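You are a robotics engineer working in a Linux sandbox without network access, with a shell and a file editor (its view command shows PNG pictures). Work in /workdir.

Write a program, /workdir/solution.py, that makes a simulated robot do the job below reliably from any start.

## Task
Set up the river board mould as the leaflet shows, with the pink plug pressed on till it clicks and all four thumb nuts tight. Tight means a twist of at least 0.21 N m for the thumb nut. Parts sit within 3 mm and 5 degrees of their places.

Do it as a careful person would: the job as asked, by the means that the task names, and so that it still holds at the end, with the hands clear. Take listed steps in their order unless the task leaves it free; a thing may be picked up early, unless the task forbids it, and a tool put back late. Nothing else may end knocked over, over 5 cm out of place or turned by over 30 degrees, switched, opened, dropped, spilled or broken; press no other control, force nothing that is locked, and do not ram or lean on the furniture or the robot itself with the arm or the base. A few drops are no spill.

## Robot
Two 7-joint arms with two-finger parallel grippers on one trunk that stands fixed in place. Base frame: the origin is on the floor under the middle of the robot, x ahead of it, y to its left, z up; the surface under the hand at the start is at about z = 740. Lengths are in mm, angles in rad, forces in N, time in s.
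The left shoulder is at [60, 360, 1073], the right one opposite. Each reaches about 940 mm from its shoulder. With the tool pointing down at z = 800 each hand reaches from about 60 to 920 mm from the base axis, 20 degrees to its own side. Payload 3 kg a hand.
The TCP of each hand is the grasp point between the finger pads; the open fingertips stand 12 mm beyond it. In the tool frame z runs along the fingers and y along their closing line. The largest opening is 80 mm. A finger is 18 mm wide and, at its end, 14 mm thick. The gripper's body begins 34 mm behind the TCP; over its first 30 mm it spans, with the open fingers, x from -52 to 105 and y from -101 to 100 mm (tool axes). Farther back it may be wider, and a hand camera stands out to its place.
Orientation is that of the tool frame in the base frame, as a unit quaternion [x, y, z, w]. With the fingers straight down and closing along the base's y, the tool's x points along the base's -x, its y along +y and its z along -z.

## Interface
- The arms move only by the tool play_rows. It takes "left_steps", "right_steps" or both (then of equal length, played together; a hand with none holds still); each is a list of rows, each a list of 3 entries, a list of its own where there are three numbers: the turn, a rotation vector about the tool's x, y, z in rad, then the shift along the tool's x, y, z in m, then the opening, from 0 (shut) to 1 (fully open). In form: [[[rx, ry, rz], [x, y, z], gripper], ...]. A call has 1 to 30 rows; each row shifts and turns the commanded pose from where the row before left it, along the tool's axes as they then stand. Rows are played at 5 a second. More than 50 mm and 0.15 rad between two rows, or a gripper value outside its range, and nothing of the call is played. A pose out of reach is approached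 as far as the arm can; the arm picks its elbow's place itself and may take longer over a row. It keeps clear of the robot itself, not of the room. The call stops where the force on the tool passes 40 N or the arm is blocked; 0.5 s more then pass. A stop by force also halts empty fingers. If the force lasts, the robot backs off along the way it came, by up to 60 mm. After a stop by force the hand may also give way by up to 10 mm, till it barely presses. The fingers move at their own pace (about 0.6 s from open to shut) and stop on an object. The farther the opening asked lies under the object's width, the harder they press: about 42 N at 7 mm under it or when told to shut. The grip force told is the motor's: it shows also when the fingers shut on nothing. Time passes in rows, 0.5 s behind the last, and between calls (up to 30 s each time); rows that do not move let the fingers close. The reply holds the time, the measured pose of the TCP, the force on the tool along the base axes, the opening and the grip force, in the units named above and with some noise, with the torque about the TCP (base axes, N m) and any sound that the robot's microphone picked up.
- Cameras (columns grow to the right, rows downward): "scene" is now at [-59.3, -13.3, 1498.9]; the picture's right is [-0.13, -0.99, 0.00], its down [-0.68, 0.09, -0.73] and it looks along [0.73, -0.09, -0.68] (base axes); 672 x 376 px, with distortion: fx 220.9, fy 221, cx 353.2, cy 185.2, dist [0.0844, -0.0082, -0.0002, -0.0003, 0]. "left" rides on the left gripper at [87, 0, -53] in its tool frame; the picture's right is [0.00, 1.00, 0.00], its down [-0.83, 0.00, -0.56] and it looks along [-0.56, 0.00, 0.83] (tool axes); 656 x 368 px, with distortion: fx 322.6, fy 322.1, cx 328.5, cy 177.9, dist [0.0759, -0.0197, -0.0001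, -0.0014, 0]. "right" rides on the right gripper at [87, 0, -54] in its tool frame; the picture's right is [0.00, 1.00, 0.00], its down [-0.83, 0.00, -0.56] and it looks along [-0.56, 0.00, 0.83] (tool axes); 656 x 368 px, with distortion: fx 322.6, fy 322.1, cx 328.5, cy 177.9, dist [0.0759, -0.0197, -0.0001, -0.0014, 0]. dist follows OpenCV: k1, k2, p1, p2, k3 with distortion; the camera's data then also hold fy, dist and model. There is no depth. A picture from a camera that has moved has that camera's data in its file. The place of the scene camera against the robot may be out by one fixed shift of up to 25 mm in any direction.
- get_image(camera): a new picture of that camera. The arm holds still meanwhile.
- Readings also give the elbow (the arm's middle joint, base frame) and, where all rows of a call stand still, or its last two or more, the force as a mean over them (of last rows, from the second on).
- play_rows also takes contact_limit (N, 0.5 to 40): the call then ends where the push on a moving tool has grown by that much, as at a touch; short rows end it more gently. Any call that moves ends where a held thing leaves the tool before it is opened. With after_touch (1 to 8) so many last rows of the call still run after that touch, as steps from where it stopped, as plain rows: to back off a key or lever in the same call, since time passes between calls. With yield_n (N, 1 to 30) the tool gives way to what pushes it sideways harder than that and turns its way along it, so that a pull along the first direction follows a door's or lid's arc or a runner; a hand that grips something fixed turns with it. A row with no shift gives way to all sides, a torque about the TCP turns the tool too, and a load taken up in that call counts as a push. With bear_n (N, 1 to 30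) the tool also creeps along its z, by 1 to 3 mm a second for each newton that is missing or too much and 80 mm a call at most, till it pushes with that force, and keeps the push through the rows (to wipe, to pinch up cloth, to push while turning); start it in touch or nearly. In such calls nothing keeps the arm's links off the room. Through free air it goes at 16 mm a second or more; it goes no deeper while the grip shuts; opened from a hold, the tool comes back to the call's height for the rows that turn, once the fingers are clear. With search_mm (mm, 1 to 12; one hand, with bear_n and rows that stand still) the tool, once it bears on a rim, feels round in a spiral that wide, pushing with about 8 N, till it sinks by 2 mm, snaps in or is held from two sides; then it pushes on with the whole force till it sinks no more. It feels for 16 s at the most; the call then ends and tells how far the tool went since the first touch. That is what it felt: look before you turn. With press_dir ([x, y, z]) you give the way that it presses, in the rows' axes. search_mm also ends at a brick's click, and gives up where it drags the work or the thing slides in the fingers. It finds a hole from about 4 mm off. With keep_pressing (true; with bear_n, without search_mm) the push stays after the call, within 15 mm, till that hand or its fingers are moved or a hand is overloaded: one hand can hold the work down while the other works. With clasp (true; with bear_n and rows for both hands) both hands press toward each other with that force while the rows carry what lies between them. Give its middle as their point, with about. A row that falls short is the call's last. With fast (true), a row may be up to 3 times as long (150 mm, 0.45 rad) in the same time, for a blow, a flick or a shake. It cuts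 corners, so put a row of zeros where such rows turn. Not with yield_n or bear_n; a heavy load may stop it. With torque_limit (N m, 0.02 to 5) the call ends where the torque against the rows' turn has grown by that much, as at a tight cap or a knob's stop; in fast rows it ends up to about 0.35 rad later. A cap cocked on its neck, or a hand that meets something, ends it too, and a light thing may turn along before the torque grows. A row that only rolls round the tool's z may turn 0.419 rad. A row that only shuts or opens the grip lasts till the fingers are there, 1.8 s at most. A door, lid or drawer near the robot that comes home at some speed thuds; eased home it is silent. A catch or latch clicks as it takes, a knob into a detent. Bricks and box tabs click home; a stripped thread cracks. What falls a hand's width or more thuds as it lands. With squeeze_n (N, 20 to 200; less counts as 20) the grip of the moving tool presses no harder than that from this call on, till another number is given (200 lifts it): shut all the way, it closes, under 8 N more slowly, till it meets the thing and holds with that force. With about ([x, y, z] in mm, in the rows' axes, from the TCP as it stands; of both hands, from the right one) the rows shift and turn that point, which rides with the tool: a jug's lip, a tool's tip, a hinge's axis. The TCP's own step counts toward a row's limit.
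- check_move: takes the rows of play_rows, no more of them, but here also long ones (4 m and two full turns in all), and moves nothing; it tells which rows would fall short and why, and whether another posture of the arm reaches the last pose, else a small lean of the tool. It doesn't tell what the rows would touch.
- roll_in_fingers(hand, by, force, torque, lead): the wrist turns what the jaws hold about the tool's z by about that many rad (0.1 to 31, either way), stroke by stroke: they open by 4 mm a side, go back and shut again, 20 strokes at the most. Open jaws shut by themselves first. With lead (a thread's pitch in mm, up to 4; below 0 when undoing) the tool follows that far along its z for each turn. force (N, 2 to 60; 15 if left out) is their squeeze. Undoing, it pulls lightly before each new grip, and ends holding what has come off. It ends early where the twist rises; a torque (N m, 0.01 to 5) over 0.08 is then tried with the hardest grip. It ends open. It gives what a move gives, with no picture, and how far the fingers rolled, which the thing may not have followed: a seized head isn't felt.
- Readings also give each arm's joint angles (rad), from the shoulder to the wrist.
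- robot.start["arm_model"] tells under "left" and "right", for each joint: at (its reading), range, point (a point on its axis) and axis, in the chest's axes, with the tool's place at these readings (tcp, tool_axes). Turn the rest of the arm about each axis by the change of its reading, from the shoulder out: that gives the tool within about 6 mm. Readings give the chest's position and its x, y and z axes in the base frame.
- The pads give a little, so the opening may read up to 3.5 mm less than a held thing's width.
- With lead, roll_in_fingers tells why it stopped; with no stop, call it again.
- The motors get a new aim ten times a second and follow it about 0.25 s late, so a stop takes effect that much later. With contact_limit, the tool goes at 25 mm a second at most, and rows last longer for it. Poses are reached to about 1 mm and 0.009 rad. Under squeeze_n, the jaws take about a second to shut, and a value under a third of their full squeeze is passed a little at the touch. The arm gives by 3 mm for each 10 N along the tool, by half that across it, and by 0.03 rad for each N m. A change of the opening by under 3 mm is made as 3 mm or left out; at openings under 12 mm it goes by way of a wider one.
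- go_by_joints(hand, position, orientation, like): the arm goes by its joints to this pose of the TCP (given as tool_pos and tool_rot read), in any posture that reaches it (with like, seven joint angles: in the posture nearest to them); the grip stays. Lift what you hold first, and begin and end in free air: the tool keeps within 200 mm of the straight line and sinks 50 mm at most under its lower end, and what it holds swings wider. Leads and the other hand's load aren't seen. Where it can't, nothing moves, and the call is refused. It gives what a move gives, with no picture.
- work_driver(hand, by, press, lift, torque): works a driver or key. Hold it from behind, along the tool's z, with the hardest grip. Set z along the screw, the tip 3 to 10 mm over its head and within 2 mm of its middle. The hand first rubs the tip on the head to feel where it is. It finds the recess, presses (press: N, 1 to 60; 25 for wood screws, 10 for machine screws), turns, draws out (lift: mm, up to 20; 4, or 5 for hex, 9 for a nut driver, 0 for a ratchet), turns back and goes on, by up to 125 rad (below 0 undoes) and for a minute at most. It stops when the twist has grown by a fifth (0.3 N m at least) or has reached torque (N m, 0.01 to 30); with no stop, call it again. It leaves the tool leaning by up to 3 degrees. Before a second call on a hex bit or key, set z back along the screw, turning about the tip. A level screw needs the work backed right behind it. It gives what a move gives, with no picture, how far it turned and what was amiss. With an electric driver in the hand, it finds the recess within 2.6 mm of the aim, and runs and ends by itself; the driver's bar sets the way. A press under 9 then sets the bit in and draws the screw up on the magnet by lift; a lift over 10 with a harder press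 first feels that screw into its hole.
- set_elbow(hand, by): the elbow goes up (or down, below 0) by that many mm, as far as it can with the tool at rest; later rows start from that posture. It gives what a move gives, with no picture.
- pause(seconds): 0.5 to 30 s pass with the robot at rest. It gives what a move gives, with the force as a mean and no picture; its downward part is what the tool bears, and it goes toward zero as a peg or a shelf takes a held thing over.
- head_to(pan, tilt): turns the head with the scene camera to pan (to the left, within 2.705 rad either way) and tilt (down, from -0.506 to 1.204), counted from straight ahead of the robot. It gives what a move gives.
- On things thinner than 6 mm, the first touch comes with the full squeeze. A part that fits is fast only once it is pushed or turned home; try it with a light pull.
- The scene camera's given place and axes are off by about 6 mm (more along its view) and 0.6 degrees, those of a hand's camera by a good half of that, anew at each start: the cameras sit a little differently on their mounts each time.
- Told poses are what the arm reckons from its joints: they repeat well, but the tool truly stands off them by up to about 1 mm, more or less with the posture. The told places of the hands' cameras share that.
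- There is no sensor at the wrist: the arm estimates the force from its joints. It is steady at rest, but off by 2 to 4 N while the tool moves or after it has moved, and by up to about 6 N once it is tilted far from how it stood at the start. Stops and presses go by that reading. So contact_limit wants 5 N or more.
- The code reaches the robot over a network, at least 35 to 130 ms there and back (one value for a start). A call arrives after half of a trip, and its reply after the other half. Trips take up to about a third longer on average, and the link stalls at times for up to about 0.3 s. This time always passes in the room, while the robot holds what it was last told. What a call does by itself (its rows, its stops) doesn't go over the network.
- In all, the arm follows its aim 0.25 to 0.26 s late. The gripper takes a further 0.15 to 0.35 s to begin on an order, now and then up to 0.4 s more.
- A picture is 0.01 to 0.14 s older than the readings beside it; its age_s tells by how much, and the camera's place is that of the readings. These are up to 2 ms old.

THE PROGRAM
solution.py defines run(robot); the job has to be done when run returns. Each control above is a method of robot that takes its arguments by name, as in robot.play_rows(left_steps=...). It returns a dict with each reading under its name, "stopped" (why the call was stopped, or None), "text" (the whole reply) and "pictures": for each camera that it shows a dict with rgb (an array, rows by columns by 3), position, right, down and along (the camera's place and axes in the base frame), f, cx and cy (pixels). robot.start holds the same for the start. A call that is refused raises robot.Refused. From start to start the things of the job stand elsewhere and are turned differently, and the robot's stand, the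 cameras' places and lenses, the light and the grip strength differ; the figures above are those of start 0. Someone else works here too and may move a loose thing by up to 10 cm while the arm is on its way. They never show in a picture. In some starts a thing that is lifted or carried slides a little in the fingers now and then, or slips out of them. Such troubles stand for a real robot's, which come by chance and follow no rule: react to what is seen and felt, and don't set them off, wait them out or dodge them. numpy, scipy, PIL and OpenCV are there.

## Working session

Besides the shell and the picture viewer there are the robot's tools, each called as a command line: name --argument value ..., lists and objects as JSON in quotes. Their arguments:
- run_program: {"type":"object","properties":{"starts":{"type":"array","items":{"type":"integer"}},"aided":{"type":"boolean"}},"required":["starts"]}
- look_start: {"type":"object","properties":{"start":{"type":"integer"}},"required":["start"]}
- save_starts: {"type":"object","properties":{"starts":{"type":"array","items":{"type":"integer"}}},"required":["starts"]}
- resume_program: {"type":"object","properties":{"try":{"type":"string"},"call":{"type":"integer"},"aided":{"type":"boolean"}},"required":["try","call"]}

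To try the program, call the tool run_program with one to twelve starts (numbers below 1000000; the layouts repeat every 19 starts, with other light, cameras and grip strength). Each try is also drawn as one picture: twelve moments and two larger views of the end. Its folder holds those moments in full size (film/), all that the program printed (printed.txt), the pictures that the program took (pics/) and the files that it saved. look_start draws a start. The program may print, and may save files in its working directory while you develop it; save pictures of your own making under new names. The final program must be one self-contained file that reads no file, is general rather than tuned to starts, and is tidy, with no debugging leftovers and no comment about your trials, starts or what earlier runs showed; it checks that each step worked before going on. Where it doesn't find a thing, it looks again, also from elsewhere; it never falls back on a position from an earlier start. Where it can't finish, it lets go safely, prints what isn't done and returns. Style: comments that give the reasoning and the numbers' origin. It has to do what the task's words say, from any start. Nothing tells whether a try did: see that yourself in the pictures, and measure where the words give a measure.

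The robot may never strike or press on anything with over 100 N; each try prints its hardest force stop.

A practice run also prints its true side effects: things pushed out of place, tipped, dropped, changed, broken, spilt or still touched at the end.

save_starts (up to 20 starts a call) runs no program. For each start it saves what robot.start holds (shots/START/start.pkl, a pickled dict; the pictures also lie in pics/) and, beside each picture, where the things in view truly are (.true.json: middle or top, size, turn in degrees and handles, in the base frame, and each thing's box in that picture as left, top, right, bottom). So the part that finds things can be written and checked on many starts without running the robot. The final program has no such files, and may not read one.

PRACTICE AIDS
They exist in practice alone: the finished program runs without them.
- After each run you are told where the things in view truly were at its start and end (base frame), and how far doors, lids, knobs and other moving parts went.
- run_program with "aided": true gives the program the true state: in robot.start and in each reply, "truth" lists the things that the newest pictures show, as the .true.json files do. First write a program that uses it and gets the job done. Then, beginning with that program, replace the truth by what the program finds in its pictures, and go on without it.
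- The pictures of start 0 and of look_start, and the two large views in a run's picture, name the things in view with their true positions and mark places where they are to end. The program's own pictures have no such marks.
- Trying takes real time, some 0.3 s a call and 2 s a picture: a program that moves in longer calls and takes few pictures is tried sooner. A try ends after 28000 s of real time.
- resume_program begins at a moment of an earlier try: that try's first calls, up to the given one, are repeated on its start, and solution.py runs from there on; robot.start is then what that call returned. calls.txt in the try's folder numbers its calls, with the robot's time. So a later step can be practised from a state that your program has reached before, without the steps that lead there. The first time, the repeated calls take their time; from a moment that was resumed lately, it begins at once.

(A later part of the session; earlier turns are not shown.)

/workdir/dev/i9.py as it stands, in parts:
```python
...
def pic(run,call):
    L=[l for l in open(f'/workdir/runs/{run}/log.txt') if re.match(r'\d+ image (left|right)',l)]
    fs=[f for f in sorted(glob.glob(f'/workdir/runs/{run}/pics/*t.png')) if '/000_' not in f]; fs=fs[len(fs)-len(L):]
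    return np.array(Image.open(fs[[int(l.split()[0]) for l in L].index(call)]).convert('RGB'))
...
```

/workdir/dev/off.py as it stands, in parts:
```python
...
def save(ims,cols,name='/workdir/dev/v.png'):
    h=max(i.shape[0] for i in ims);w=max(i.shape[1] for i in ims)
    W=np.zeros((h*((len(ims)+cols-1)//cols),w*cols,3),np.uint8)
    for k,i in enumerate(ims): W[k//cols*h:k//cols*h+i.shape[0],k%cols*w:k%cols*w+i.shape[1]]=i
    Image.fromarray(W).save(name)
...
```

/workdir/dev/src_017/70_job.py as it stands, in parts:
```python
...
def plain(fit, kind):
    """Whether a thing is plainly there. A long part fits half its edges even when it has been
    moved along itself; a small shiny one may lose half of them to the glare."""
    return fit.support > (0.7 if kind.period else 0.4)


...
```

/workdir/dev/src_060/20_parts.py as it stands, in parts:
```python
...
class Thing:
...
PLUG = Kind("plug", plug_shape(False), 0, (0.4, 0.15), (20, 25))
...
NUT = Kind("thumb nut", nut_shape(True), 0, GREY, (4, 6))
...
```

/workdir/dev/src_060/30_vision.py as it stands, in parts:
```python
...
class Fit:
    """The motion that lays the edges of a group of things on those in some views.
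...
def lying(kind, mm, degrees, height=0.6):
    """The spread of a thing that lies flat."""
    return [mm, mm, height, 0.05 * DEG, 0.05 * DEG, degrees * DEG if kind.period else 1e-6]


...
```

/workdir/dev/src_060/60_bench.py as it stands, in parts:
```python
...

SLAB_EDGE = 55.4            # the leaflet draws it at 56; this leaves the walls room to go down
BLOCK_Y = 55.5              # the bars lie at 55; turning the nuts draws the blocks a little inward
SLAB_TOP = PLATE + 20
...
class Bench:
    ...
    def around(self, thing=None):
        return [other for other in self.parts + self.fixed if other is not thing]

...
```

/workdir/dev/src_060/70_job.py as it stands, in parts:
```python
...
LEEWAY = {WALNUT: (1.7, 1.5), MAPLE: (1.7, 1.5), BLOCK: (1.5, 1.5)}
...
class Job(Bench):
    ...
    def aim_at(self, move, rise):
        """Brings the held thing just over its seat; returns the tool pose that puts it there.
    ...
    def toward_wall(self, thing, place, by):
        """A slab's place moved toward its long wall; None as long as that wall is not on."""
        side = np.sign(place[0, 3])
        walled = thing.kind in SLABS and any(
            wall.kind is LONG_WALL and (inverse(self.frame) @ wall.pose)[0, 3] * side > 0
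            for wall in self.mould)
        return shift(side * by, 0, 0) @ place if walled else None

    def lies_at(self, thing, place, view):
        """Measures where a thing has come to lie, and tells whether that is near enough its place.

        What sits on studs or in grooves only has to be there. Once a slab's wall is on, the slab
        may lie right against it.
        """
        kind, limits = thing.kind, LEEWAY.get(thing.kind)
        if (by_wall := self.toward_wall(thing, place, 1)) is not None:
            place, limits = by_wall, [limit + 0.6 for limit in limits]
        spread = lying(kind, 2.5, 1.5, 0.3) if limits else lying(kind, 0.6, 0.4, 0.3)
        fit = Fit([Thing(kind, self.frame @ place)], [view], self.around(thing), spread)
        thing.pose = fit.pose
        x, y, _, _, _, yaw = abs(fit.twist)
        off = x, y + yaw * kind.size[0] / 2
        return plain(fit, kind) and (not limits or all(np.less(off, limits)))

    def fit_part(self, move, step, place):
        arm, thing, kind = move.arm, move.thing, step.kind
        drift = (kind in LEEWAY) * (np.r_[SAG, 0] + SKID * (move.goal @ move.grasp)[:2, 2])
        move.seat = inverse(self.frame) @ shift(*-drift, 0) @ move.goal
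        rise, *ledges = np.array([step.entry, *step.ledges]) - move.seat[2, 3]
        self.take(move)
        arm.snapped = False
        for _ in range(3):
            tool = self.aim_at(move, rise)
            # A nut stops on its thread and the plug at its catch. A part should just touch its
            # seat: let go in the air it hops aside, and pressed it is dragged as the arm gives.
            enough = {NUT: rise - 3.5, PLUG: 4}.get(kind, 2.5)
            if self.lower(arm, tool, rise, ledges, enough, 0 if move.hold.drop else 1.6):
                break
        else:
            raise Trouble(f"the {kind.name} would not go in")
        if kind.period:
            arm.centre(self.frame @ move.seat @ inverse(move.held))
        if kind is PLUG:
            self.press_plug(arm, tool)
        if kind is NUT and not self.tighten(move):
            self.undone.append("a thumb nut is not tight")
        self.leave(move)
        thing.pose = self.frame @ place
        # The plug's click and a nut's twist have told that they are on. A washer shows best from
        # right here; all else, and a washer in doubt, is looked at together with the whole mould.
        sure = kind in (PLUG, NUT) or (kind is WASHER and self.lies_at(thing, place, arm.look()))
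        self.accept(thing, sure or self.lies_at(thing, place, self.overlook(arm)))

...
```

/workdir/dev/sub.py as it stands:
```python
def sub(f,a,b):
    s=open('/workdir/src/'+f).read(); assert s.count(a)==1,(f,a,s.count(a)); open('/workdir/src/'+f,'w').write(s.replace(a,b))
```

```bash
cd /workdir; f=runs/061_start105/log.txt; sed -n 100,720p $f | grep "^#" | cut -c1-200; echo; sed -n 312,342p $f | cut -c1-190
```

```text
# checked False walnut slab [ 2.27 -0.28  0.25 -0.    0.   -0.08] sup 1.00
# TROUBLE fit_part the walnut slab lies off its place
# stock 18s [ 693.25 -154.32  750.82   -0.     -0.     -1.89] {} [ 0.5  -3.47 -0.64  0.37  0.18  0.13] [-0.99  0.09  0.22  0.32 -0.35  0.35]
#    long[45,-186,0,0] long[45,186,1,180] mapl[20,-250,0,0] waln[-36,-2,20,-90] clam[90,371,8,0] clam[90,-371,8,0] end [115,315,0,0] end [115,-315,0,0] pres[-36,316,1,0] pres[-36,-316,0,0] thum[-16,43
# ==== walnut slab [-36.  -2.] -> [-35.   0.] right [15.   -0.01 19.  ] [88.11 -0.    0.  ] 834.46
# held [-0.4  -0.1   0.69  0.04 -0.22 -0.14] sup 1.00 0.98
# held [-0.44 -0.1   0.78  0.06 -0.27 -0.12] sup 0.93 0.91
# held [-0.47 -0.11  0.78  0.07 -0.3  -0.09] sup 0.93 0.93
# lowered True rise 0.0 [0.43 0.08 1.19 0.21 0.   0.02]
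# checked True walnut slab [-0.54  0.25  0.18 -0.    0.   -0.02] sup 0.99
# checked True walnut slab [-0.55  0.29  0.07 -0.    0.   -0.05] sup 0.99
# ==== maple slab [  21. -250.] -> [34.2  0. ] right [-10.     3.15  19.  ] [88. -0.  0.] 857.18
# held [-1.42  0.08 -1.47 -0.04 -0.19 -0.12] sup 0.96 1.00
# held [-1.46  0.07 -1.47 -0.08 -0.19 -0.15] sup 1.00 1.00
# held [-1.51  0.08 -1.48 -0.11 -0.19 -0.17] sup 1.00 1.00
# lowered True rise 0.0 [ 1.41 -0.61  0.75 -0.21 -0.14  0.31]
# checked True maple slab [ 0.08 -0.2   0.01  0.01 -0.    0.43] sup 1.00
# ==== long wall [  45. -186.] -> [67.  0.] right [ 0.  0. 35.] [88.16 -0.    0.  ] 882.53
# held [1.16 0.04 0.38 0.   0.13 0.19] sup 1.00 1.00
# held [1.08 0.05 0.41 0.   0.12 0.16] sup 1.00 1.00
# held [1.04 0.03 0.42 0.   0.12 0.17] sup 1.00 1.00
# wiggle at 91.6 moved [-0.4 -0.4 -4.1]
# lowered True rise 61.0 [-0.    1.02  0.96 -0.11  0.16 -0.03]
# checked True long wall [-0.34  0.15  0.49 -0.01  0.    0.  ] sup 1.00
# ==== long wall [ 45. 187.] -> [-67.   0.] left [ 0.  0. 35.] [-91.86   0.    -0.  ] 912.98
# held [ 0.93  0.21 -0.67  0.01  0.3   0.09] sup 1.00 1.00
# held [ 0.99  0.25 -0.72  0.01  0.32  0.12] sup 0.98 0.98
# held [ 1.    0.27 -0.75  0.02  0.33  0.11] sup 1.00 1.00
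# wiggle at 91.2 moved [ 0.  -0.5 -5.6]
# lowered True rise 61.0 [ 0.34 -0.69  0.92  0.08 -0.4  -0.21]
# checked True long wall [-0.48  0.73  0.39  0.    0.01 -0.19] sup 1.00
# ==== end wall [114. 315.] -> [  0. 116.] left [-0.48  0.   34.95] [-1.92  0.   -5.  ] 949.15
# held [0.01 0.18 0.11 0.03 0.04 0.11] sup 1.00 1.00
# held [0.01 0.21 0.16 0.02 0.01 0.17] sup 0.83 0.93
# held [ 0.02  0.18  0.22  0.02 -0.02  0.13] sup 0.88 0.97
# wiggle at 91.0 moved [ 0.2 -0.2 -4. ]
# wiggle at 75.0 moved [ 0.3  0.8 -4.1]
# wiggle at 57.6 moved [ 0.2 -0.3 -0.1]
# lowered False rise 36.0 [ 1.85 -1.16  3.51  0.1  -0.18 -0.15]
# held [ 0.02  0.19  0.26  0.01 -0.05  0.16] sup 0.84 0.93
# held [ 0.02  0.17  0.31  0.01 -0.07  0.14] sup 0.87 0.98
# wiggle at 91.6 moved [ 1.   0.6 -3.8]
# wiggle at 75.7 moved [ 0.7 -0.1 -4.3]
# wiggle at 57.6 moved [ 0.1 -0.2 -0.1]
# lowered False rise 36.0 [ 1.91 -0.83  3.42 -0.26 -0.22  0.31]
# held [ 0.    0.19  0.35 -0.01 -0.09  0.19] sup 0.84 0.87
# held [ 0.    0.17  0.4  -0.01 -0.11  0.16] sup 0.84 0.92
# wiggle at 90.6 moved [ 0.5 -0.3 -3.1]
# wiggle at 75.5 moved [ 0.  -0.4 -4.1]
# wiggle at 57.5 moved [ 0.2 -0.4 -0.1]
# lowered False rise 36.0 [ 1.83 -0.81  3.23 -0.25 -0.27  0.24]
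# TROUBLE fit_part the end wall would not go in
# stock 23s [ 692.97 -154.16  750.82    0.     -0.     -1.88] {} [ 0.5  -3.47 -0.64  0.37  0.18  0.13] [-0.99  0.09  0.22  0.32 -0.35  0.35]
#    clam[90,371,9,0] clam[90,-371,8,0] end [115,316,1,0] end [115,-316,1,0] pres[-35,316,1,0] pres[-35,-316,0,0] thum[-15,432,1,0] thum[-38,-373,1,0] thum[-38,373,1,0] thum[-15,-432,0,0] wash[55,-429
# checked True walnut slab [-0.49  0.39  0.11 -0.    0.   -0.03] sup 1.00
# checked True maple slab [-0.01 -0.32  0.02  0.   -0.    0.32] sup 1.00
# ==== end wall [115. 316.] -> [  0. 116.] left [-0.48  0.   34.95] [-1.92  0.   -5.  ] 1087.45
# held [ 0.1   0.27 -0.34  0.13 -0.06  0.11] sup 1.00 1.00
# held [ 0.11  0.26 -0.28  0.14 -0.08  0.11] sup 0.78 0.89
# held [ 0.12  0.23 -0.23  0.17 -0.11  0.09] sup 0.90 0.97
# wiggle at 91.3 moved [ 0.2 -0.3 -4.6]
# wiggle at 75.2 moved [-0.3  0.2 -3.6]
# wiggle at 56.5 moved [ 0.5 -0.2  0. ]
# lowered False rise 36.0 [ 2.03 -0.89  2.85  0.03 -0.27  0.13]
# held [ 0.11  0.24 -0.19  0.16 -0.13  0.15] sup 0.84 0.93
# held [ 0.12  0.21 -0.15  0.16 -0.14  0.14] sup 0.92 0.98
# wiggle at 90.9 moved [ 0.6  0.4 -4.5]
# wiggle at 74.3 moved [ 0.3  0.2 -3.8]
# wiggle at 56.4 moved [ 0.8 -0.4  0. ]
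# lowered False rise 36.0 [ 2.18 -0.59  2.77  0.16 -0.19  0.01]
# held [ 0.1   0.21 -0.12  0.15 -0.16  0.16] sup 0.80 0.87
# held [ 0.09  0.19 -0.08  0.15 -0.17  0.16] sup 0.92 1.00
# wiggle at 90.6 moved [ 0.6 -0.5 -4.2]
# wiggle at 74.9 moved [ 0.1  0.1 -3.5]
# wiggle at 56.4 moved [ 0.7 -0.3  0. ]
# lowered False rise 36.0 [ 2.5  -0.57  2.7  -0.4  -0.21  0.05]
# TROUBLE fit_part the end wall would not go in
# stock 17s [ 692.99 -154.32  750.82    0.     -0.     -1.88] {} [ 0.5  -3.47 -0.64  0.37  0.18  0.13] [-0.99  0.09  0.22  0.32 -0.35  0.35]
#    clam[90,371,9,0] clam[90,-371,8,0] end [115,315,1,0] end [115,-316,0,0] pres[-35,316,1,0] pres[-35,-316,0,0] thum[-15,432,1,0] thum[-38,-373,0,0] thum[-38,373,1,0] thum[-15,-432,0,0] wash[55,-429
# checked True walnut slab [-0.59  0.47  0.09 -0.    0.   -0.09] sup 1.00
# checked True maple slab [ 0.04 -0.24  0.02  0.    0.    0.17] sup 1.00
# ==== end wall [115. 315.] -> [  0. 116.] left [-0.48  0.   34.95] [-1.86  0.   -5.  ] 1214.7
# TROUBLE take the part slipped out of the left hand
# stock 17s [ 692.94 -154.02  750.82    0.     -0.     -1.82] {} [ 0.5  -3.47 -0.64  0.37  0.18  0.13] [-0.99  0.09  0.22  0.32 -0.35  0.35]
#    clam[90,371,9,0] clam[90,-371,9,0] end [114,313,1,0] end [115,-316,1,0] pres[-35,316,1,0] pres[-35,-316,1,0] thum[-15,432,1,0] thum[-38,-373,1,0] thum[-38,373,1,0] thum[-15,-432,0,0] wash[55,-429
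# checked True walnut slab [-0.63  0.5   0.09 -0.    0.   -0.14] sup 1.00
# checked True maple slab [-0.04 -0.16 -0.    0.   -0.    0.18] sup 1.00
# ==== end wall [114. 313.] -> [  0. 116.] left [-0.48  0.   34.95] [-1.75  0.   -5.  ] 1243.96
# held [ 0.58  0.24 -0.9   0.13  0.05  0.03] sup 1.00 1.00
# held [ 0.56  0.33 -0.92  0.19  0.07 -0.02] sup 0.97 0.88
# held [ 0.57  0.35 -0.93  0.26  0.08 -0.09] sup 1.00 0.98
# wiggle at 90.0 moved [-0.3 -0.2 -3.4]
# wiggle at 74.1 moved [-0.4 -0.1 -3.1]
# lowered True rise 36.0 [ 1.24 -0.39  1.4   0.07  0.16  0.12]
# checked True end wall [ 0.25  0.35  0.05 -0.    0.   -0.17] sup 1.00
# ==== end wall [ 115. -317.] -> [   0. -116.] right [-25.   0.  35.] [-1.87  0.    0.  ] 1278.56
# held [ 0.42  0.05  0.45  0.06  0.01 -0.01] sup 0.98 1.00
# held [ 0.39  0.08  0.42  0.11  0.01 -0.02] sup 0.91 0.94
# held [ 0.35  0.12  0.38  0.12  0.01 -0.  ] sup 0.98 0.98
# wiggle at 91.0 moved [ 0.1  0.2 -4.4]
# wiggle at 74.9 moved [-0.4 -0.6 -5.1]
# lowered True rise 36.0 [ 0.3   0.14  0.9   0.11  0.01 -0.32]
# checked True end wall [ 0.29 -0.09  0.01  0.   -0.   -0.54] sup 1.00
# ==== press block [-35. 316.] -> [ 0.  55.5] left [-0.52  0.   15.95] [-1.87 -0.   -5.  ] 1311.47

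# held [0.01 0.18 0.11 0.03 0.04 0.11] sup 1.00 1.00
190 play {left: 15} t 374.7 [660.2 -87.1 886.8] F [0.4 0.2 0. ] J [ 0.8  0.8 -0.2]  gap 11.2 34.9  
191 image left
  fit 76 <genexpr> end wall 1 sup 0.83 [ 0.    0.03  0.05 -0.01 -0.03  0.06] 0.0s
  fit 77 <genexpr> end wall 1 sup 0.93 [ 0.54  0.08  1.59 -0.05 -1.02  0.02] 0.1s
# held [0.01 0.21 0.16 0.02 0.01 0.17] sup 0.83 0.93
  fit 78 find_mould mould base 6 sup 0.99 [-0.45  0.14  0.72 -0.01 -0.01  0.1 ] 0.5s
192 play {left: 7} t 377.0 [695.9 -38.4 851.9] F [ 0.6 -1.7 -0.7] J [ 0.7  0.9 -0.2]  gap 11.2 35.2  
193 image left
  fit 79 <genexpr> end wall 1 sup 0.88 [ 0.01 -0.02  0.05 -0.   -0.03 -0.04] 0.1s
  fit 80 <genexpr> end wall 1 sup 0.97 [ 0.18  0.05  1.88  0.04  0.12 -0.09] 0.1s
# held [ 0.02  0.18  0.22  0.02 -0.02  0.13] sup 0.88 0.97
  fit 81 find_mould mould base 6 sup 0.99 [ 0.12  0.03  0.59 -0.02 -0.01 -0.03] 1.1s
194 play {left: 3} t 378.9 [696.9 -38.  846.2] F [ 1.3  0.  -1.6] J [ 0.7  0.9 -0.2]  gap 11.2 34.9  
195 play {left: 3} t 380.0 [696.5 -37.8 845.5] F [ 2.2  0.6 -1.5] J [ 0.7  0.9 -0.2]  gap 11.2 35.0  
196 play {left: 3} t 381.2 [696.3 -37.6 845.2] F [ 1.1  0.5 -2.2] J [ 0.7  0.9 -0.2]  gap 11.2 34.7  
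197 play {left: 3} t 382.4 [696.8 -36.7 846. ] F [ 1.1 -0.8 -2.4] J [ 0.7  0.9 -0.2]  gap 11.2 34.7  
198 play {left: 3} t 383.5 [696.5 -37.8 845.1] F [ 2.4 -0.3 -2.1] J [ 0.7  0.9 -0.2]  gap 11.2 35.2  
199 play {left: 3, contact_limit: 8} t 384.7 [696.8 -37.8 843. ] F [ 2.5 -0.7 -0.9] J [ 0.7  0.9 -0.2]  gap 11.2 34.9  
200 play {left: 26} t 390.4 [697. -38. 839.] F [ 1.6  0.  -1.3] J [ 0.7  0.9 -0.2]  gap 11.2 35.0  
# wiggle at 91.0 moved [ 0.2 -0.2 -4. ]
201 play {left: 9, contact_limit: 8} t 392.8 [697.6 -38.1 827. ] F [ 1.7  1.4 -1.2] J [ 0.7  0.9 -0.2]  gap 11.2 35.3  
202 play {left: 26} t 398.6 [697.9 -37.3 822.9] F [ 0.8 -0.2 -1.4] J [ 0.7  0.9 -0.2]  gap 11.2 35.0  
# wiggle at 75.0 moved [ 0.3  0.8 -4.1]
203 play {left: 14, contact_limit: 8} t 402.1 [698.3 -38.3 809.6] F [ 0.3  0.8 -1.1] J [ 0.7  0.9 -0.2]  gap 11.2 34.6 stopped in row 14 (left hand): TOUCH 
204 play {left: 26} t 407.8 [698.5 -38.6 809.5] F [-3.2  2.   8.7] J [ 0.7  1.  -0.2]  gap 11.2 34.9  
# wiggle at 57.6 moved [ 0.2 -0.3 -0.1]
205 play {left: 7, contact_limit: 14} t 409.8 [698.6 -38.7 809.5] F [-4.7  3.5 13.9] J [ 0.7  1.  -0.2]  gap 11.2 35.0  
# lowered False rise 36.0 [ 1.85 -1.16  3.51  0.1  -0.18 -0.15]
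206 play {left: 9} t 412.2 [661.4 -86.9 885.2] F [ 1.4  0.4 -2.4] J [ 0.8  0.8 -0.2]  gap 11.2 35.0  
207 image left
```

```bash
cd /workdir; cat dev/i9.py | head -20; ls runs/061_start105/pics | sed -n 60,100p | tr '\n' ' '; grep -n "image left\|end wall 1 sup" runs/061_start105/log.txt | sed -n 20,100p | cut -c1-120 | head -70
```

```text
import glob,re,cv2,numpy as np
from PIL import Image
def pic(run,call):
    L=[l for l in open(f'/workdir/runs/{run}/log.txt') if re.match(r'\d+ image (left|right)',l)]
    fs=[f for f in sorted(glob.glob(f'/workdir/runs/{run}/pics/*t.png')) if '/000_' not in f]; fs=fs[len(fs)-len(L):]
    return np.array(Image.open(fs[[int(l.split()[0]) for l in L].index(call)]).convert('RGB'))
if __name__=='__main__':
    L=open('/workdir/runs/049_start87/log.txt').read(); i=L.index('==== long wall'); c=[int(x) for x in re.findall(r'\n(\d+) image',L[i:])[:2]]
    ims=[pic('045_start83',43),pic('045_start83',45),pic('049_start87',35),pic('049_start87',37),pic('049_start87',c[0]),pic('049_start87',c[1])]
    Image.fromarray(np.vstack([np.hstack(ims[k:k+2]) for k in (0,2,4)])).save('/workdir/dev/v.png')
100_left.png 102_left.json 102_left.png 106_right.json 106_right.png 108_right.json 108_right.png 113_right.json 113_right.png 116_right.json 116_right.png 118_right.json 118_right.png 128_right.json 128_right.png 131_right.json 131_right.png 133_right.json 133_right.png 135_right.json 135_right.png 140_right.json 140_right.png 142_right.json 142_right.png 144_right.json 144_right.png 157_right.json 157_right.png 159_right.json 159_right.png 161_right.json 161_right.png 165_right.json 165_right.png 168_right.json 168_right.png 170_right.json 170_right.png 181_right.json 181_right.png 294:180 image left
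301:183 image left
302:  fit 72 approach end wall 1 sup 1.00 [-0.15  0.56  0.15 -0.   -0.    0.05] 0.1s
304:185 image left
305:  fit 73 approach end wall 1 sup 1.00 [-0.08  0.03  0.37 -0.   -0.   -0.01] 0.0s
309:189 image left
310:  fit 74 <genexpr> end wall 1 sup 1.00 [-0.06  0.18 -0.03  0.03 -0.01  0.11] 0.0s
311:  fit 75 <genexpr> end wall 1 sup 1.00 [ 0.06  0.24 -0.82  0.06 -1.03  0.06] 0.1s
314:191 image left
315:  fit 76 <genexpr> end wall 1 sup 0.83 [ 0.    0.03  0.05 -0.01 -0.03  0.06] 0.0s
316:  fit 77 <genexpr> end wall 1 sup 0.93 [ 0.54  0.08  1.59 -0.05 -1.02  0.02] 0.1s
320:193 image left
321:  fit 79 <genexpr> end wall 1 sup 0.88 [ 0.01 -0.02  0.05 -0.   -0.03 -0.04] 0.1s
322:  fit 80 <genexpr> end wall 1 sup 0.97 [ 0.18  0.05  1.88  0.04  0.12 -0.09] 0.1s
342:207 image left
343:  fit 82 <genexpr> end wall 1 sup 0.84 [-0.01  0.01  0.05 -0.01 -0.03  0.03] 0.0s
344:  fit 83 <genexpr> end wall 1 sup 0.93 [ 0.51  0.07  1.49 -0.03 -0.87 -0.01] 0.1s
348:209 image left
349:  fit 85 <genexpr> end wall 1 sup 0.87 [-0.   -0.02  0.05  0.   -0.02 -0.03] 0.0s
350:  fit 86 <genexpr> end wall 1 sup 0.98 [ 0.62  0.09  1.35  0.06 -0.98 -0.1 ] 0.0s
371:224 image left
372:  fit 88 <genexpr> end wall 1 sup 0.84 [-0.02  0.02  0.04 -0.02 -0.02  0.06] 0.1s
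373:  fit 89 <genexpr> end wall 1 sup 0.87 [ 0.12  0.05  0.64  0.04 -2.06  0.04] 0.1s
377:226 image left
378:  fit 91 <genexpr> end wall 1 sup 0.84 [ 0.   -0.02  0.04  0.   -0.02 -0.03] 0.0s
379:  fit 92 <genexpr> end wall 1 sup 0.92 [ 0.68  0.07  1.25 -0.   -0.86 -0.09] 0.0s
412:252 image left
414:254 image left
417:257 image left
435:266 image left
436:  fit 98 approach end wall 1 sup 1.00 [-0.02 -0.15  0.15  0.   -0.   -0.14] 0.1s
438:268 image left
439:  fit 99 approach end wall 1 sup 1.00 [-0.03  0.06  0.25 -0.   -0.    0.07] 0.1s
443:272 image left
444:  fit 100 <genexpr> end wall 1 sup 1.00 [-0.02  0.27 -0.02  0.13  0.01  0.11] 0.0s
445:  fit 101 <genexpr> end wall 1 sup 1.00 [ 0.01  0.35 -0.18  0.32  0.13  0.02] 0.1s
448:274 image left
449:  fit 102 <genexpr> end wall 1 sup 0.78 [ 0.01 -0.01  0.05  0.01 -0.02  0.  ] 0.1s
450:  fit 103 <genexpr> end wall 1 sup 0.89 [ 0.27  0.01  0.45  0.06 -2.07 -0.01] 0.1s
454:276 image left
455:  fit 105 <genexpr> end wall 1 sup 0.90 [ 0.01 -0.02  0.05  0.02 -0.03 -0.03] 0.0s
456:  fit 106 <genexpr> end wall 1 sup 0.97 [ 0.76  0.05  1.06  0.13 -0.97 -0.07] 0.0s
476:290 image left
477:  fit 108 <genexpr> end wall 1 sup 0.84 [-0.01  0.01  0.04 -0.01 -0.02  0.06] 0.0s
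478:  fit 109 <genexpr> end wall 1 sup 0.93 [ 0.57  0.05  1.09 -0.   -0.77  0.04] 0.0s
482:292 image left
483:  fit 111 <genexpr> end wall 1 sup 0.92 [ 0.   -0.03  0.04  0.   -0.02 -0.01] 0.0s
484:  fit 112 <genexpr> end wall 1 sup 0.98 [ 0.62  0.03  1.08  0.06 -0.47 -0.04] 0.0s
504:306 image left
505:  fit 114 <genexpr> end wall 1 sup 0.80 [-0.02 -0.01  0.03 -0.01 -0.01  0.02] 0.0s
506:  fit 115 <genexpr> end wall 1 sup 0.87 [-0.    0.04  0.65 -0.02 -0.92 -0.01] 0.0s
510:308 image left
511:  fit 117 <genexpr> end wall 1 sup 0.92 [-0.01 -0.01  0.04 -0.   -0.02  0.  ] 0.0s
512:  fit 118 <genexpr> end wall 1 sup 1.00 [ 0.31  0.07  1.42  0.06  0.47 -0.09] 0.1s
548:337 image left
550:339 image left
552:341 image left
571:351 image left
572:  fit 124 approach end wall 1 sup 0.99 [-0.06  0.26 -0.1  -0.   -0.   -0.1 ] 0.0s
574:353 image left
575:  fit 125 approach end wall 1 sup 1.00 [ 0.25  0.23 -0.06 -0.   -0.    0.04] 0.0s
592:369 image left
594:371 image left
596:373 image left
614:382 image left
615:  fit 130 approach end wall 1 sup 0.98 [-0.16  0.07  0.14 -0.   -0.   -0.14] 0.0s
617:384 image left
618:  fit 131 approach end wall 1 sup 1.00 [ 0.36 -0.17  0.01  0.    0.   -0.01] 0.1s
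622:388 image left
623:  fit 132 <genexpr> end wall 1 sup 1.00 [-0.    0.24 -0.02  0.13  0.02  0.03] 0.0s
```

```bash
cd /workdir; python3 - <<'E'
import sys; sys.path.insert(0,'dev')
from i9 import *
ims=[pic('061_start105',c)[120:368,130:530] for c in (189,191,193,272,274,276)]
im=np.vstack([np.hstack(ims[:3]),np.hstack(ims[3:])])
Image.fromarray(cv2.resize(im,None,fx=1.3,fy=1.3)).save('dev/v.png')
E
sed -n 622,650p runs/061_start105/log.txt | cut -c1-150
```

```text
388 image left
  fit 132 <genexpr> end wall 1 sup 1.00 [-0.    0.24 -0.02  0.13  0.02  0.03] 0.0s
  fit 133 <genexpr> end wall 1 sup 1.00 [ 0.02  0.34  0.    0.27  0.36 -0.08] 0.0s
# held [ 0.58  0.24 -0.9   0.13  0.05  0.03] sup 1.00 1.00
389 play {left: 15} t 808.4 [659.5 -87.1 884.4] F [ 2.3  0.  -1.7] J [0.4 0.8 0.3]  gap 11.4 35.0  
390 image left
  fit 134 <genexpr> end wall 1 sup 0.97 [-0.02  0.08 -0.02  0.06  0.02 -0.05] 0.0s
  fit 135 <genexpr> end wall 1 sup 0.88 [-0.34  0.1  -0.44  0.14 -0.39 -0.07] 0.0s
# held [ 0.56  0.33 -0.92  0.19  0.07 -0.02] sup 0.97 0.88
  fit 136 find_mould mould base 6 sup 0.97 [ 0.78  1.1   0.31 -0.   -0.01 -0.11] 0.3s
391 play {left: 7} t 810.7 [697.2 -37.6 849.1] F [ 1.8 -0.5 -2.1] J [0.3 0.9 0.3]  gap 11.4 34.5  
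392 image left
  fit 137 <genexpr> end wall 1 sup 1.00 [ 0.01  0.03 -0.01  0.06  0.01 -0.07] 0.0s
  fit 138 <genexpr> end wall 1 sup 0.98 [ 0.47  0.07 -0.43  0.19 -0.96 -0.15] 0.0s
# held [ 0.57  0.35 -0.93  0.26  0.08 -0.09] sup 1.00 0.98
  fit 139 find_mould mould base 6 sup 0.96 [-0.01 -0.19  0.51  0.02 -0.01 -0.01] 0.4s
393 play {left: 3} t 812.4 [697.1 -37.4 843.1] F [ 0.5 -1.  -1.2] J [0.3 0.9 0.3]  gap 11.4 34.3  
394 play {left: 3} t 813.6 [697.9 -38.7 844.9] F [ 0.4  0.1 -2. ] J [0.3 0.9 0.3]  gap 11.4 34.3  
395 play {left: 3} t 814.7 [698.  -37.6 844.8] F [ 0.5 -0.1 -2.2] J [0.3 0.9 0.3]  gap 11.4 35.1  
396 play {left: 3} t 815.9 [697.  -38.3 843.1] F [ 0.7  0.9 -1.1] J [0.3 0.9 0.3]  gap 11.4 35.2  
397 play {left: 3} t 817.1 [698.1 -37.6 844.7] F [-0.2  0.4 -1.9] J [0.3 0.9 0.3]  gap 11.4 35.0  
398 play {left: 3, contact_limit: 8} t 818.2 [698.4 -37.8 842. ] F [-0.6 -1.  -0.4] J [0.3 0.9 0.3]  gap 11.4 35.1  
399 play {left: 26} t 824.0 [698.1 -38.  838.6] F [ 0.6  1.4 -1.3] J [0.3 0.9 0.3]  gap 11.2 34.7  
# wiggle at 90.0 moved [-0.3 -0.2 -3.4]
400 play {left: 9, contact_limit: 8} t 826.4 [698.6 -38.  826.1] F [ 1.9  0.3 -2.2] J [0.4 0.9 0.3]  gap 11.2 34.4  
401 play {left: 26} t 832.1 [698.2 -38.1 823. ] F [ 4.   0.2 -1.5] J [0.4 0.9 0.3]  gap 11.2 35.1  
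# wiggle at 74.1 moved [-0.4 -0.1 -3.1]
402 play {left: 14, contact_limit: 8} t 835.5 [698.8 -38.5 806.3] F [ 0.7 -0.2  2.8] J [0.4 1.  0.3]  gap 11.2 35.4  
# lowered True rise 36.0 [ 1.24 -0.39  1.4   0.07  0.16  0.12]
```

View /workdir/dev/v.png

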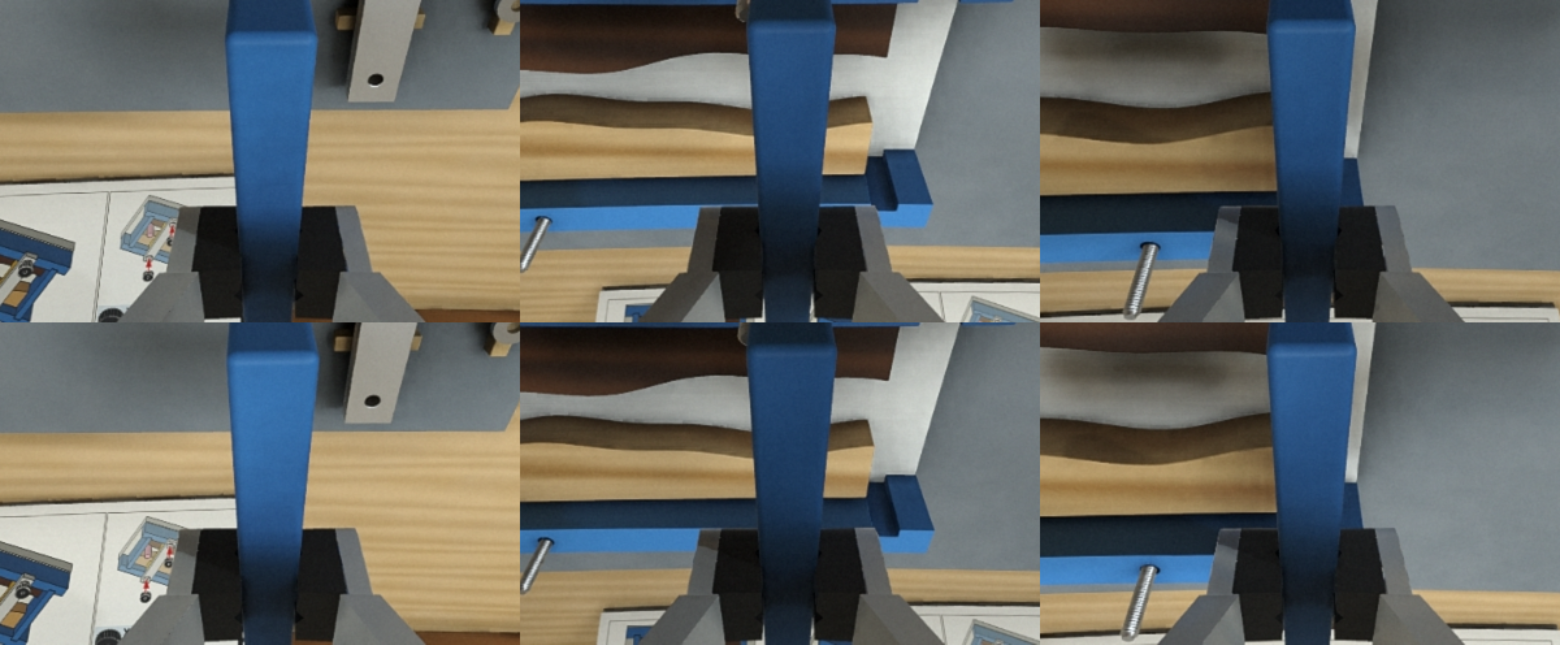

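```bash
cd /workdir; cat dev/sub.py; python3 - <<'E'
import sys; sys.path.insert(0,'dev')
from sub import sub
sub('70_job.py','''        for _ in range(3):
            tool = self.aim_at(move, rise)
            # A nut stops on its thread and the plug at its catch. A part should just touch its
            # seat: let go in the air it hops aside, and pressed it is dragged as the arm gives.
            enough = {NUT: rise - 3.5, PLUG: 4}.get(kind, 2.5)
''','''        for short in (2.5, 4, 5.5):
            tool = self.aim_at(move, rise)
            # A nut stops on its thread and the plug at its catch. Any other part that keeps
            # stopping a little short has slid in the fingers: no ledge is that low.
            enough = {NUT: rise - 3.5, PLUG: 4}.get(kind, short)
            # A part should just touch its seat: let go in the air it hops aside, and pressed it
            # is dragged as the arm gives.
''')
sub('70_job.py','''        What sits on studs or in grooves only has to be there. Once a slab's wall is on, the slab
        may lie right against it.
        """
        kind, limits = thing.kind, LEEWAY.get(thing.kind)
        if (by_wall := self.toward_wall(thing, place, 1)) is not None:
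            place, limits = by_wall, [limit + 0.6 for limit in limits]
        spread = lying(kind, 2.5, 1.5, 0.3) if limits else lying(kind, 0.6, 0.4, 0.3)
        fit = Fit([Thing(kind, self.frame @ place)], [view], self.around(thing), spread)
        thing.pose = fit.pose
        x, y, _, _, _, yaw = abs(fit.twist)
        off = x, y + yaw * kind.size[0] / 2
        return plain(fit, kind) and (not limits or all(np.less(off, limits)))
''','''        What sits on studs or in grooves only has to be there. Once a slab's wall is on, that
        keeps it square, and it may use the 3 mm round its drawn place but for a look's error.
        """
        kind, limits = thing.kind, LEEWAY.get(thing.kind)
        drawn = self.toward_wall(thing, place, DRAWN_EDGE - SLAB_EDGE)
        guess = Thing(kind, self.frame @ (place if drawn is None else drawn))
        spread = lying(kind, 2.5, 1.5, 0.3) if limits else lying(kind, 0.6, 0.4, 0.3)
        fit = Fit([guess], [view], self.around(thing), spread)
        thing.pose = fit.pose
        x, y, _, _, _, yaw = abs(fit.twist)
        if drawn is not None:
            return plain(fit, kind) and np.hypot(x, y) < 2.3
        off = x, y + yaw * kind.size[0] / 2
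        return plain(fit, kind) and (not limits or all(np.less(off, limits)))
''')
sub('60_bench.py','''SLAB_EDGE = 55.4            # the leaflet draws it at 56; this leaves the walls room to go down
''','''DRAWN_EDGE = 56.0           # a slab's straight edge, from the middle, as the leaflet draws it
SLAB_EDGE = 55.4            # laid here, it leaves the walls room to go down
''')
E
grep -h "checked .* slab" runs/06[01]*/log.txt | wc -l; grep -h "^# lowered" runs/06[01]*/log.txt runs/04[14]*/log.txt | grep False | cut -c1-100
```

```text
def sub(f,a,b):
    s=open('/workdir/src/'+f).read(); assert s.count(a)==1,(f,a,s.count(a)); open('/workdir/src/'+f,'w').write(s.replace(a,b))
93
# lowered False rise -0.0 [ 0.42  1.36  3.06  0.11 -0.22 -0.13]
# lowered False rise 36.0 [ 1.85 -1.16  3.51  0.1  -0.18 -0.15]
# lowered False rise 36.0 [ 1.91 -0.83  3.42 -0.26 -0.22  0.31]
# lowered False rise 36.0 [ 1.83 -0.81  3.23 -0.25 -0.27  0.24]
# lowered False rise 36.0 [ 2.03 -0.89  2.85  0.03 -0.27  0.13]
# lowered False rise 36.0 [ 2.18 -0.59  2.77  0.16 -0.19  0.01]
# lowered False rise 36.0 [ 2.5  -0.57  2.7  -0.4  -0.21  0.05]
# lowered False rise 61.0 [ 0.69 -0.57 36.74 -0.06 -0.12  0.03]
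# lowered False rise 61.0 [ 0.74 -0.27  4.38 -0.28  0.   -0.16]
# lowered False rise 9.9 [ 2.47  0.69 14.01 -0.1  -0.3  -0.12]
# lowered False rise 9.9 [ 1.75  0.45 13.99  0.01 -0.28  0.5 ]
# lowered False rise 9.9 [ 2.08  0.   13.87  0.41 -0.7  -0.04]
```

```bash
cd /workdir; cat > dev/k2.py <<'E'
import glob,re,numpy as np,collections
rows=[]
for f in sorted(glob.glob('runs/0[3-6]*/log.txt')):
    r=int(f[5:8])
    if r not in(30,31,32,33,34,35,41,44,53,60,61): continue
    kind=None; base=None
    for l in open(f):
        if l.startswith('# stock'):
            base=np.array(re.search(r'\[([^]]*)\]',l).group(1).split(),float)
        if l.startswith('# ===='): kind=' '.join(l.split()[2:4]).split('[')[0]
        if 'left the tool' in l and base is not None:
            p=np.array(re.search(r't [\d.]+ \[([^]]*)\]',l).group(1).split(),float)
            rows.append((f[5:17],kind,(p-base[:3]).round()))
print(len(rows),len({r[0] for r in rows}))
print(collections.Counter(r[1] for r in rows))
for r in rows:
    if abs(r[2][1])<190: print(r)
E
python3 dev/k2.py
```

```text
53 31
Counter({'end wall': 11, 'thumb nut': 7, 'press block': 7, 'STAGE thumb': 6, 'clamp bar': 5, 'washer ': 5, 'long wall': 5, 'maple slab': 4, 'walnut slab': 2, 'plug ': 1})
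('031_start40/', 'thumb nut', array([  -4., -156.,  136.]))
('034_start50/', 'press block', array([-43., 121., 135.]))
('035_start56/', 'press block', array([ -10., -141.,  134.]))
('035_start58/', 'end wall', array([   2., -149.,  136.]))
('035_start61/', 'long wall', array([ 15., 186.,  88.]))
('035_start63/', 'washer ', array([  26., -149.,  135.]))
('041_start74/', 'thumb nut', array([   1., -144.,  134.]))
('044_start78/', 'long wall', array([ 47., 185., 134.]))
('044_start86/', 'long wall', array([  38., -187.,  117.]))
('044_start87/', 'long wall', array([ 52., 183.,  74.]))
('044_start87/', 'long wall', array([  9.,  82., 134.]))
('044_start88/', 'maple slab', array([-10., -14., 136.]))
('053_start89/', 'washer ', array([  48., -160.,  135.]))
('060_start101', 'plug ', array([128., -74., 135.]))
('060_start96/', 'thumb nut', array([ 22., 178., 127.]))
('060_start96/', 'thumb nut', array([ 25., 179., 135.]))
('060_start99/', 'STAGE thumb', array([  0., 183., 117.]))
```

```bash
cd /workdir; cat dev/x15.py; ls -t dev | head -30; cat dev/which.txt; grep -n "====" runs/061_start107/log.txt | cut -c1-110
```

```text
# resume helper: dev/which.txt = "RUN CALL KIND_TO_STOP_AFTER"
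wrapm(Job,'turn_over',before=lambda s,l,g,t:note('==== PASS',l.thing.kind.name,l.thing.kind.roll/DEG,inverse(s.frame)@l.thing.pose,l.arm.name,l.hold.x,l.hold.tilt/DEG,g.hold.x,g.hold.tilt/DEG,inverse(s.frame)@g.goal))
def resumed(robot):
    run,call,stop=open('/workdir/dev/which.txt').read().strip().split(' ',2); call=int(call); s=int(run.split('start')[1])
    L=open('/workdir/runs/%s/log.txt'%run).read().split('\n'); R=pickle.load(open('/workdir/runs/%s/rec.pkl'%run,'rb')); first=pickle.load(open('/workdir/shots/%d/start.pkl'%(s%19),'rb'))
    now=dict(robot.pause(seconds=0.5)); robot.start=dict(first,**now); robot.start['arm_model']=first['arm_model']; STATE['last']=robot.start
    job=Job(robot); K={k.name:k for k in [BASE,STICK,FENCE,*NEEDED]}; ids={v['id']:v['arm'] for v in R['views']}
    mounts={ids[i]:m for f in R['fits'] for i,m,_ in f['views']}; g=next(l for l in L if l.startswith('# gains'))
    for a,x in zip(job.arms,re.findall(r'\[(.*?)\]',g)): a.mount=mounts[a.name]; a.first_joints=list(first[a.name+'_joint angles']); a.gain=np.array(x.split(),np.float32)
    i=next(i for i,l in enumerate(L) if l.startswith('%d '%call))
    m=[m for m in (re.match(r'  fit (\d+) approach',x) for x in L[:i]) if m][-1]; f=R['fits'][int(m[1])]
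    T=[Thing(K[n],p) for n,p in f['others']+f['group']]; fr=T[0].pose
    job.fixed=[t for t in T if t.kind in(STICK,FENCE)]; job.mould=[t for t in T[:-1] if t not in job.fixed and abs((inverse(fr)@t.pose)[0,3])<75 and abs((inverse(fr)@t.pose)[1,3])<125]
    job.loose=[t for t in T if t not in job.fixed+job.mould]; job.fences=np.array([210,545,545.]); job.shaken=True
    return job,stop
def carry_on(job,stop):
    try:
        for step in STEPS:
            while job.empty_places(step): job.persist(lambda: job.fit_next(step))
            if step.kind.name==stop: break
    except Trouble as e: job.undone.append(str(e))
    job.stand_clear(); print(job.report())
def _run(robot): carry_on(*resumed(robot))
k2.py
v.png
k1.py
src_060
o1.txt
o2.txt
j6.py
src_059
x17.py
which.txt
x18.py
j5.py
j4.py
src_055
j3.py
src_052
j2.py
j1.py
src_049
i9.py
x16.py
x3.py
x15.py
log.py
i8.py
i7.py
i6.py
i5.py
i4.py
i3.py
053_start90 201 [(BLOCK,1),(BLOCK,2),(NUT,1)]
30:# ==== plug [130. -70.] -> [  0. -90.] right [-0.36  0.   31.82] [ 18.4   0.  -10. ] 765.87
65:# ==== walnut slab [ 20. 249.] -> [-35.   0.] left [14.06 -0.01 18.82] [-86.64   0.   -10.  ] 798.5
107:# ==== maple slab [  21. -250.] -> [34.2  0. ] right [-10.     3.15  19.  ] [93.32 -0.   -0.  ] 823.87
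147:# ==== long wall [  45. -186.] -> [67.  0.] right [ 0.  0. 35.] [93.39 -0.   -0.  ] 847.03
190:# ==== long wall [ 45. 187.] -> [-67.   0.] left [ 0.  0. 35.] [-86.61   0.     0.  ] 876.77
237:# ==== end wall [116. 315.] -> [  0. 116.] left [ 0.  0. 35.] [ 3.38  0.   -0.  ] 909.55
284:# ==== end wall [ 115. -316.] -> [   0. -116.] right [-25.   0.  35.] [ 3.44  0.   -0.  ] 939.86
334:# ==== press block [-35. 316.] -> [ 0.  55.5] left [ 0.  0. 16.] [ 3.39  0.   -0.  ] 973.86
373:# ==== press block [ -34. -316.] -> [  0.  -55.5] right [25.  0. 16.] [ 3.37  0.   -0.  ] 996.53
414:# ==== clamp bar [ 90. 371.] -> [ 0. 55.] left [ 0.  0. 14.] [ 3.35  0.   -0.  ] 1021.41
452:# ==== clamp bar [  90. -371.] -> [  0. -55.] right [-20.   0.  14.] [ 3.47  0.   -0.  ] 1044.36
502:# ==== washer [  55. -429.] -> [67. 55.] right [0. 0. 9.] [18.36  0.   -0.  ] 1071.94
538:# ==== washer [ 54. 429.] -> [-67.  55.] left [0. 0. 9.] [-41.67   0.    -0.  ] 1092.37
577:# ==== washer [120. 428.] -> [-67. -55.] left [-0.65  0.    8.95] [-41.63   0.    -5.  ] 1120.86
612:# ==== washer [ 121. -429.] -> [ 67. -55.] right [-1.9   0.    8.59] [ 18.43   0.   -15.  ] 1140.74
648:# ==== thumb nut [ -38. -373.] -> [ 67. -55.] right [ 0.  0. 16.] [18.46  0.   -0.  ] 1162.27
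694:# ==== thumb nut [ -14. -432.] -> [67. 55.] right [ 0.  0. 16.] [18.3  0.  -0. ] 1335.28
739:# ==== thumb nut [-17. 432.] -> [-67.  55.] left [ 0.  0. 16.] [-41.86   0.    -0.  ] 1501.66
778:# ==== thumb nut [-39. 372.] -> [-67. -55.] left [ 0.  0. 16.] [-41.82   0.    -0.  ] 1661.84
```

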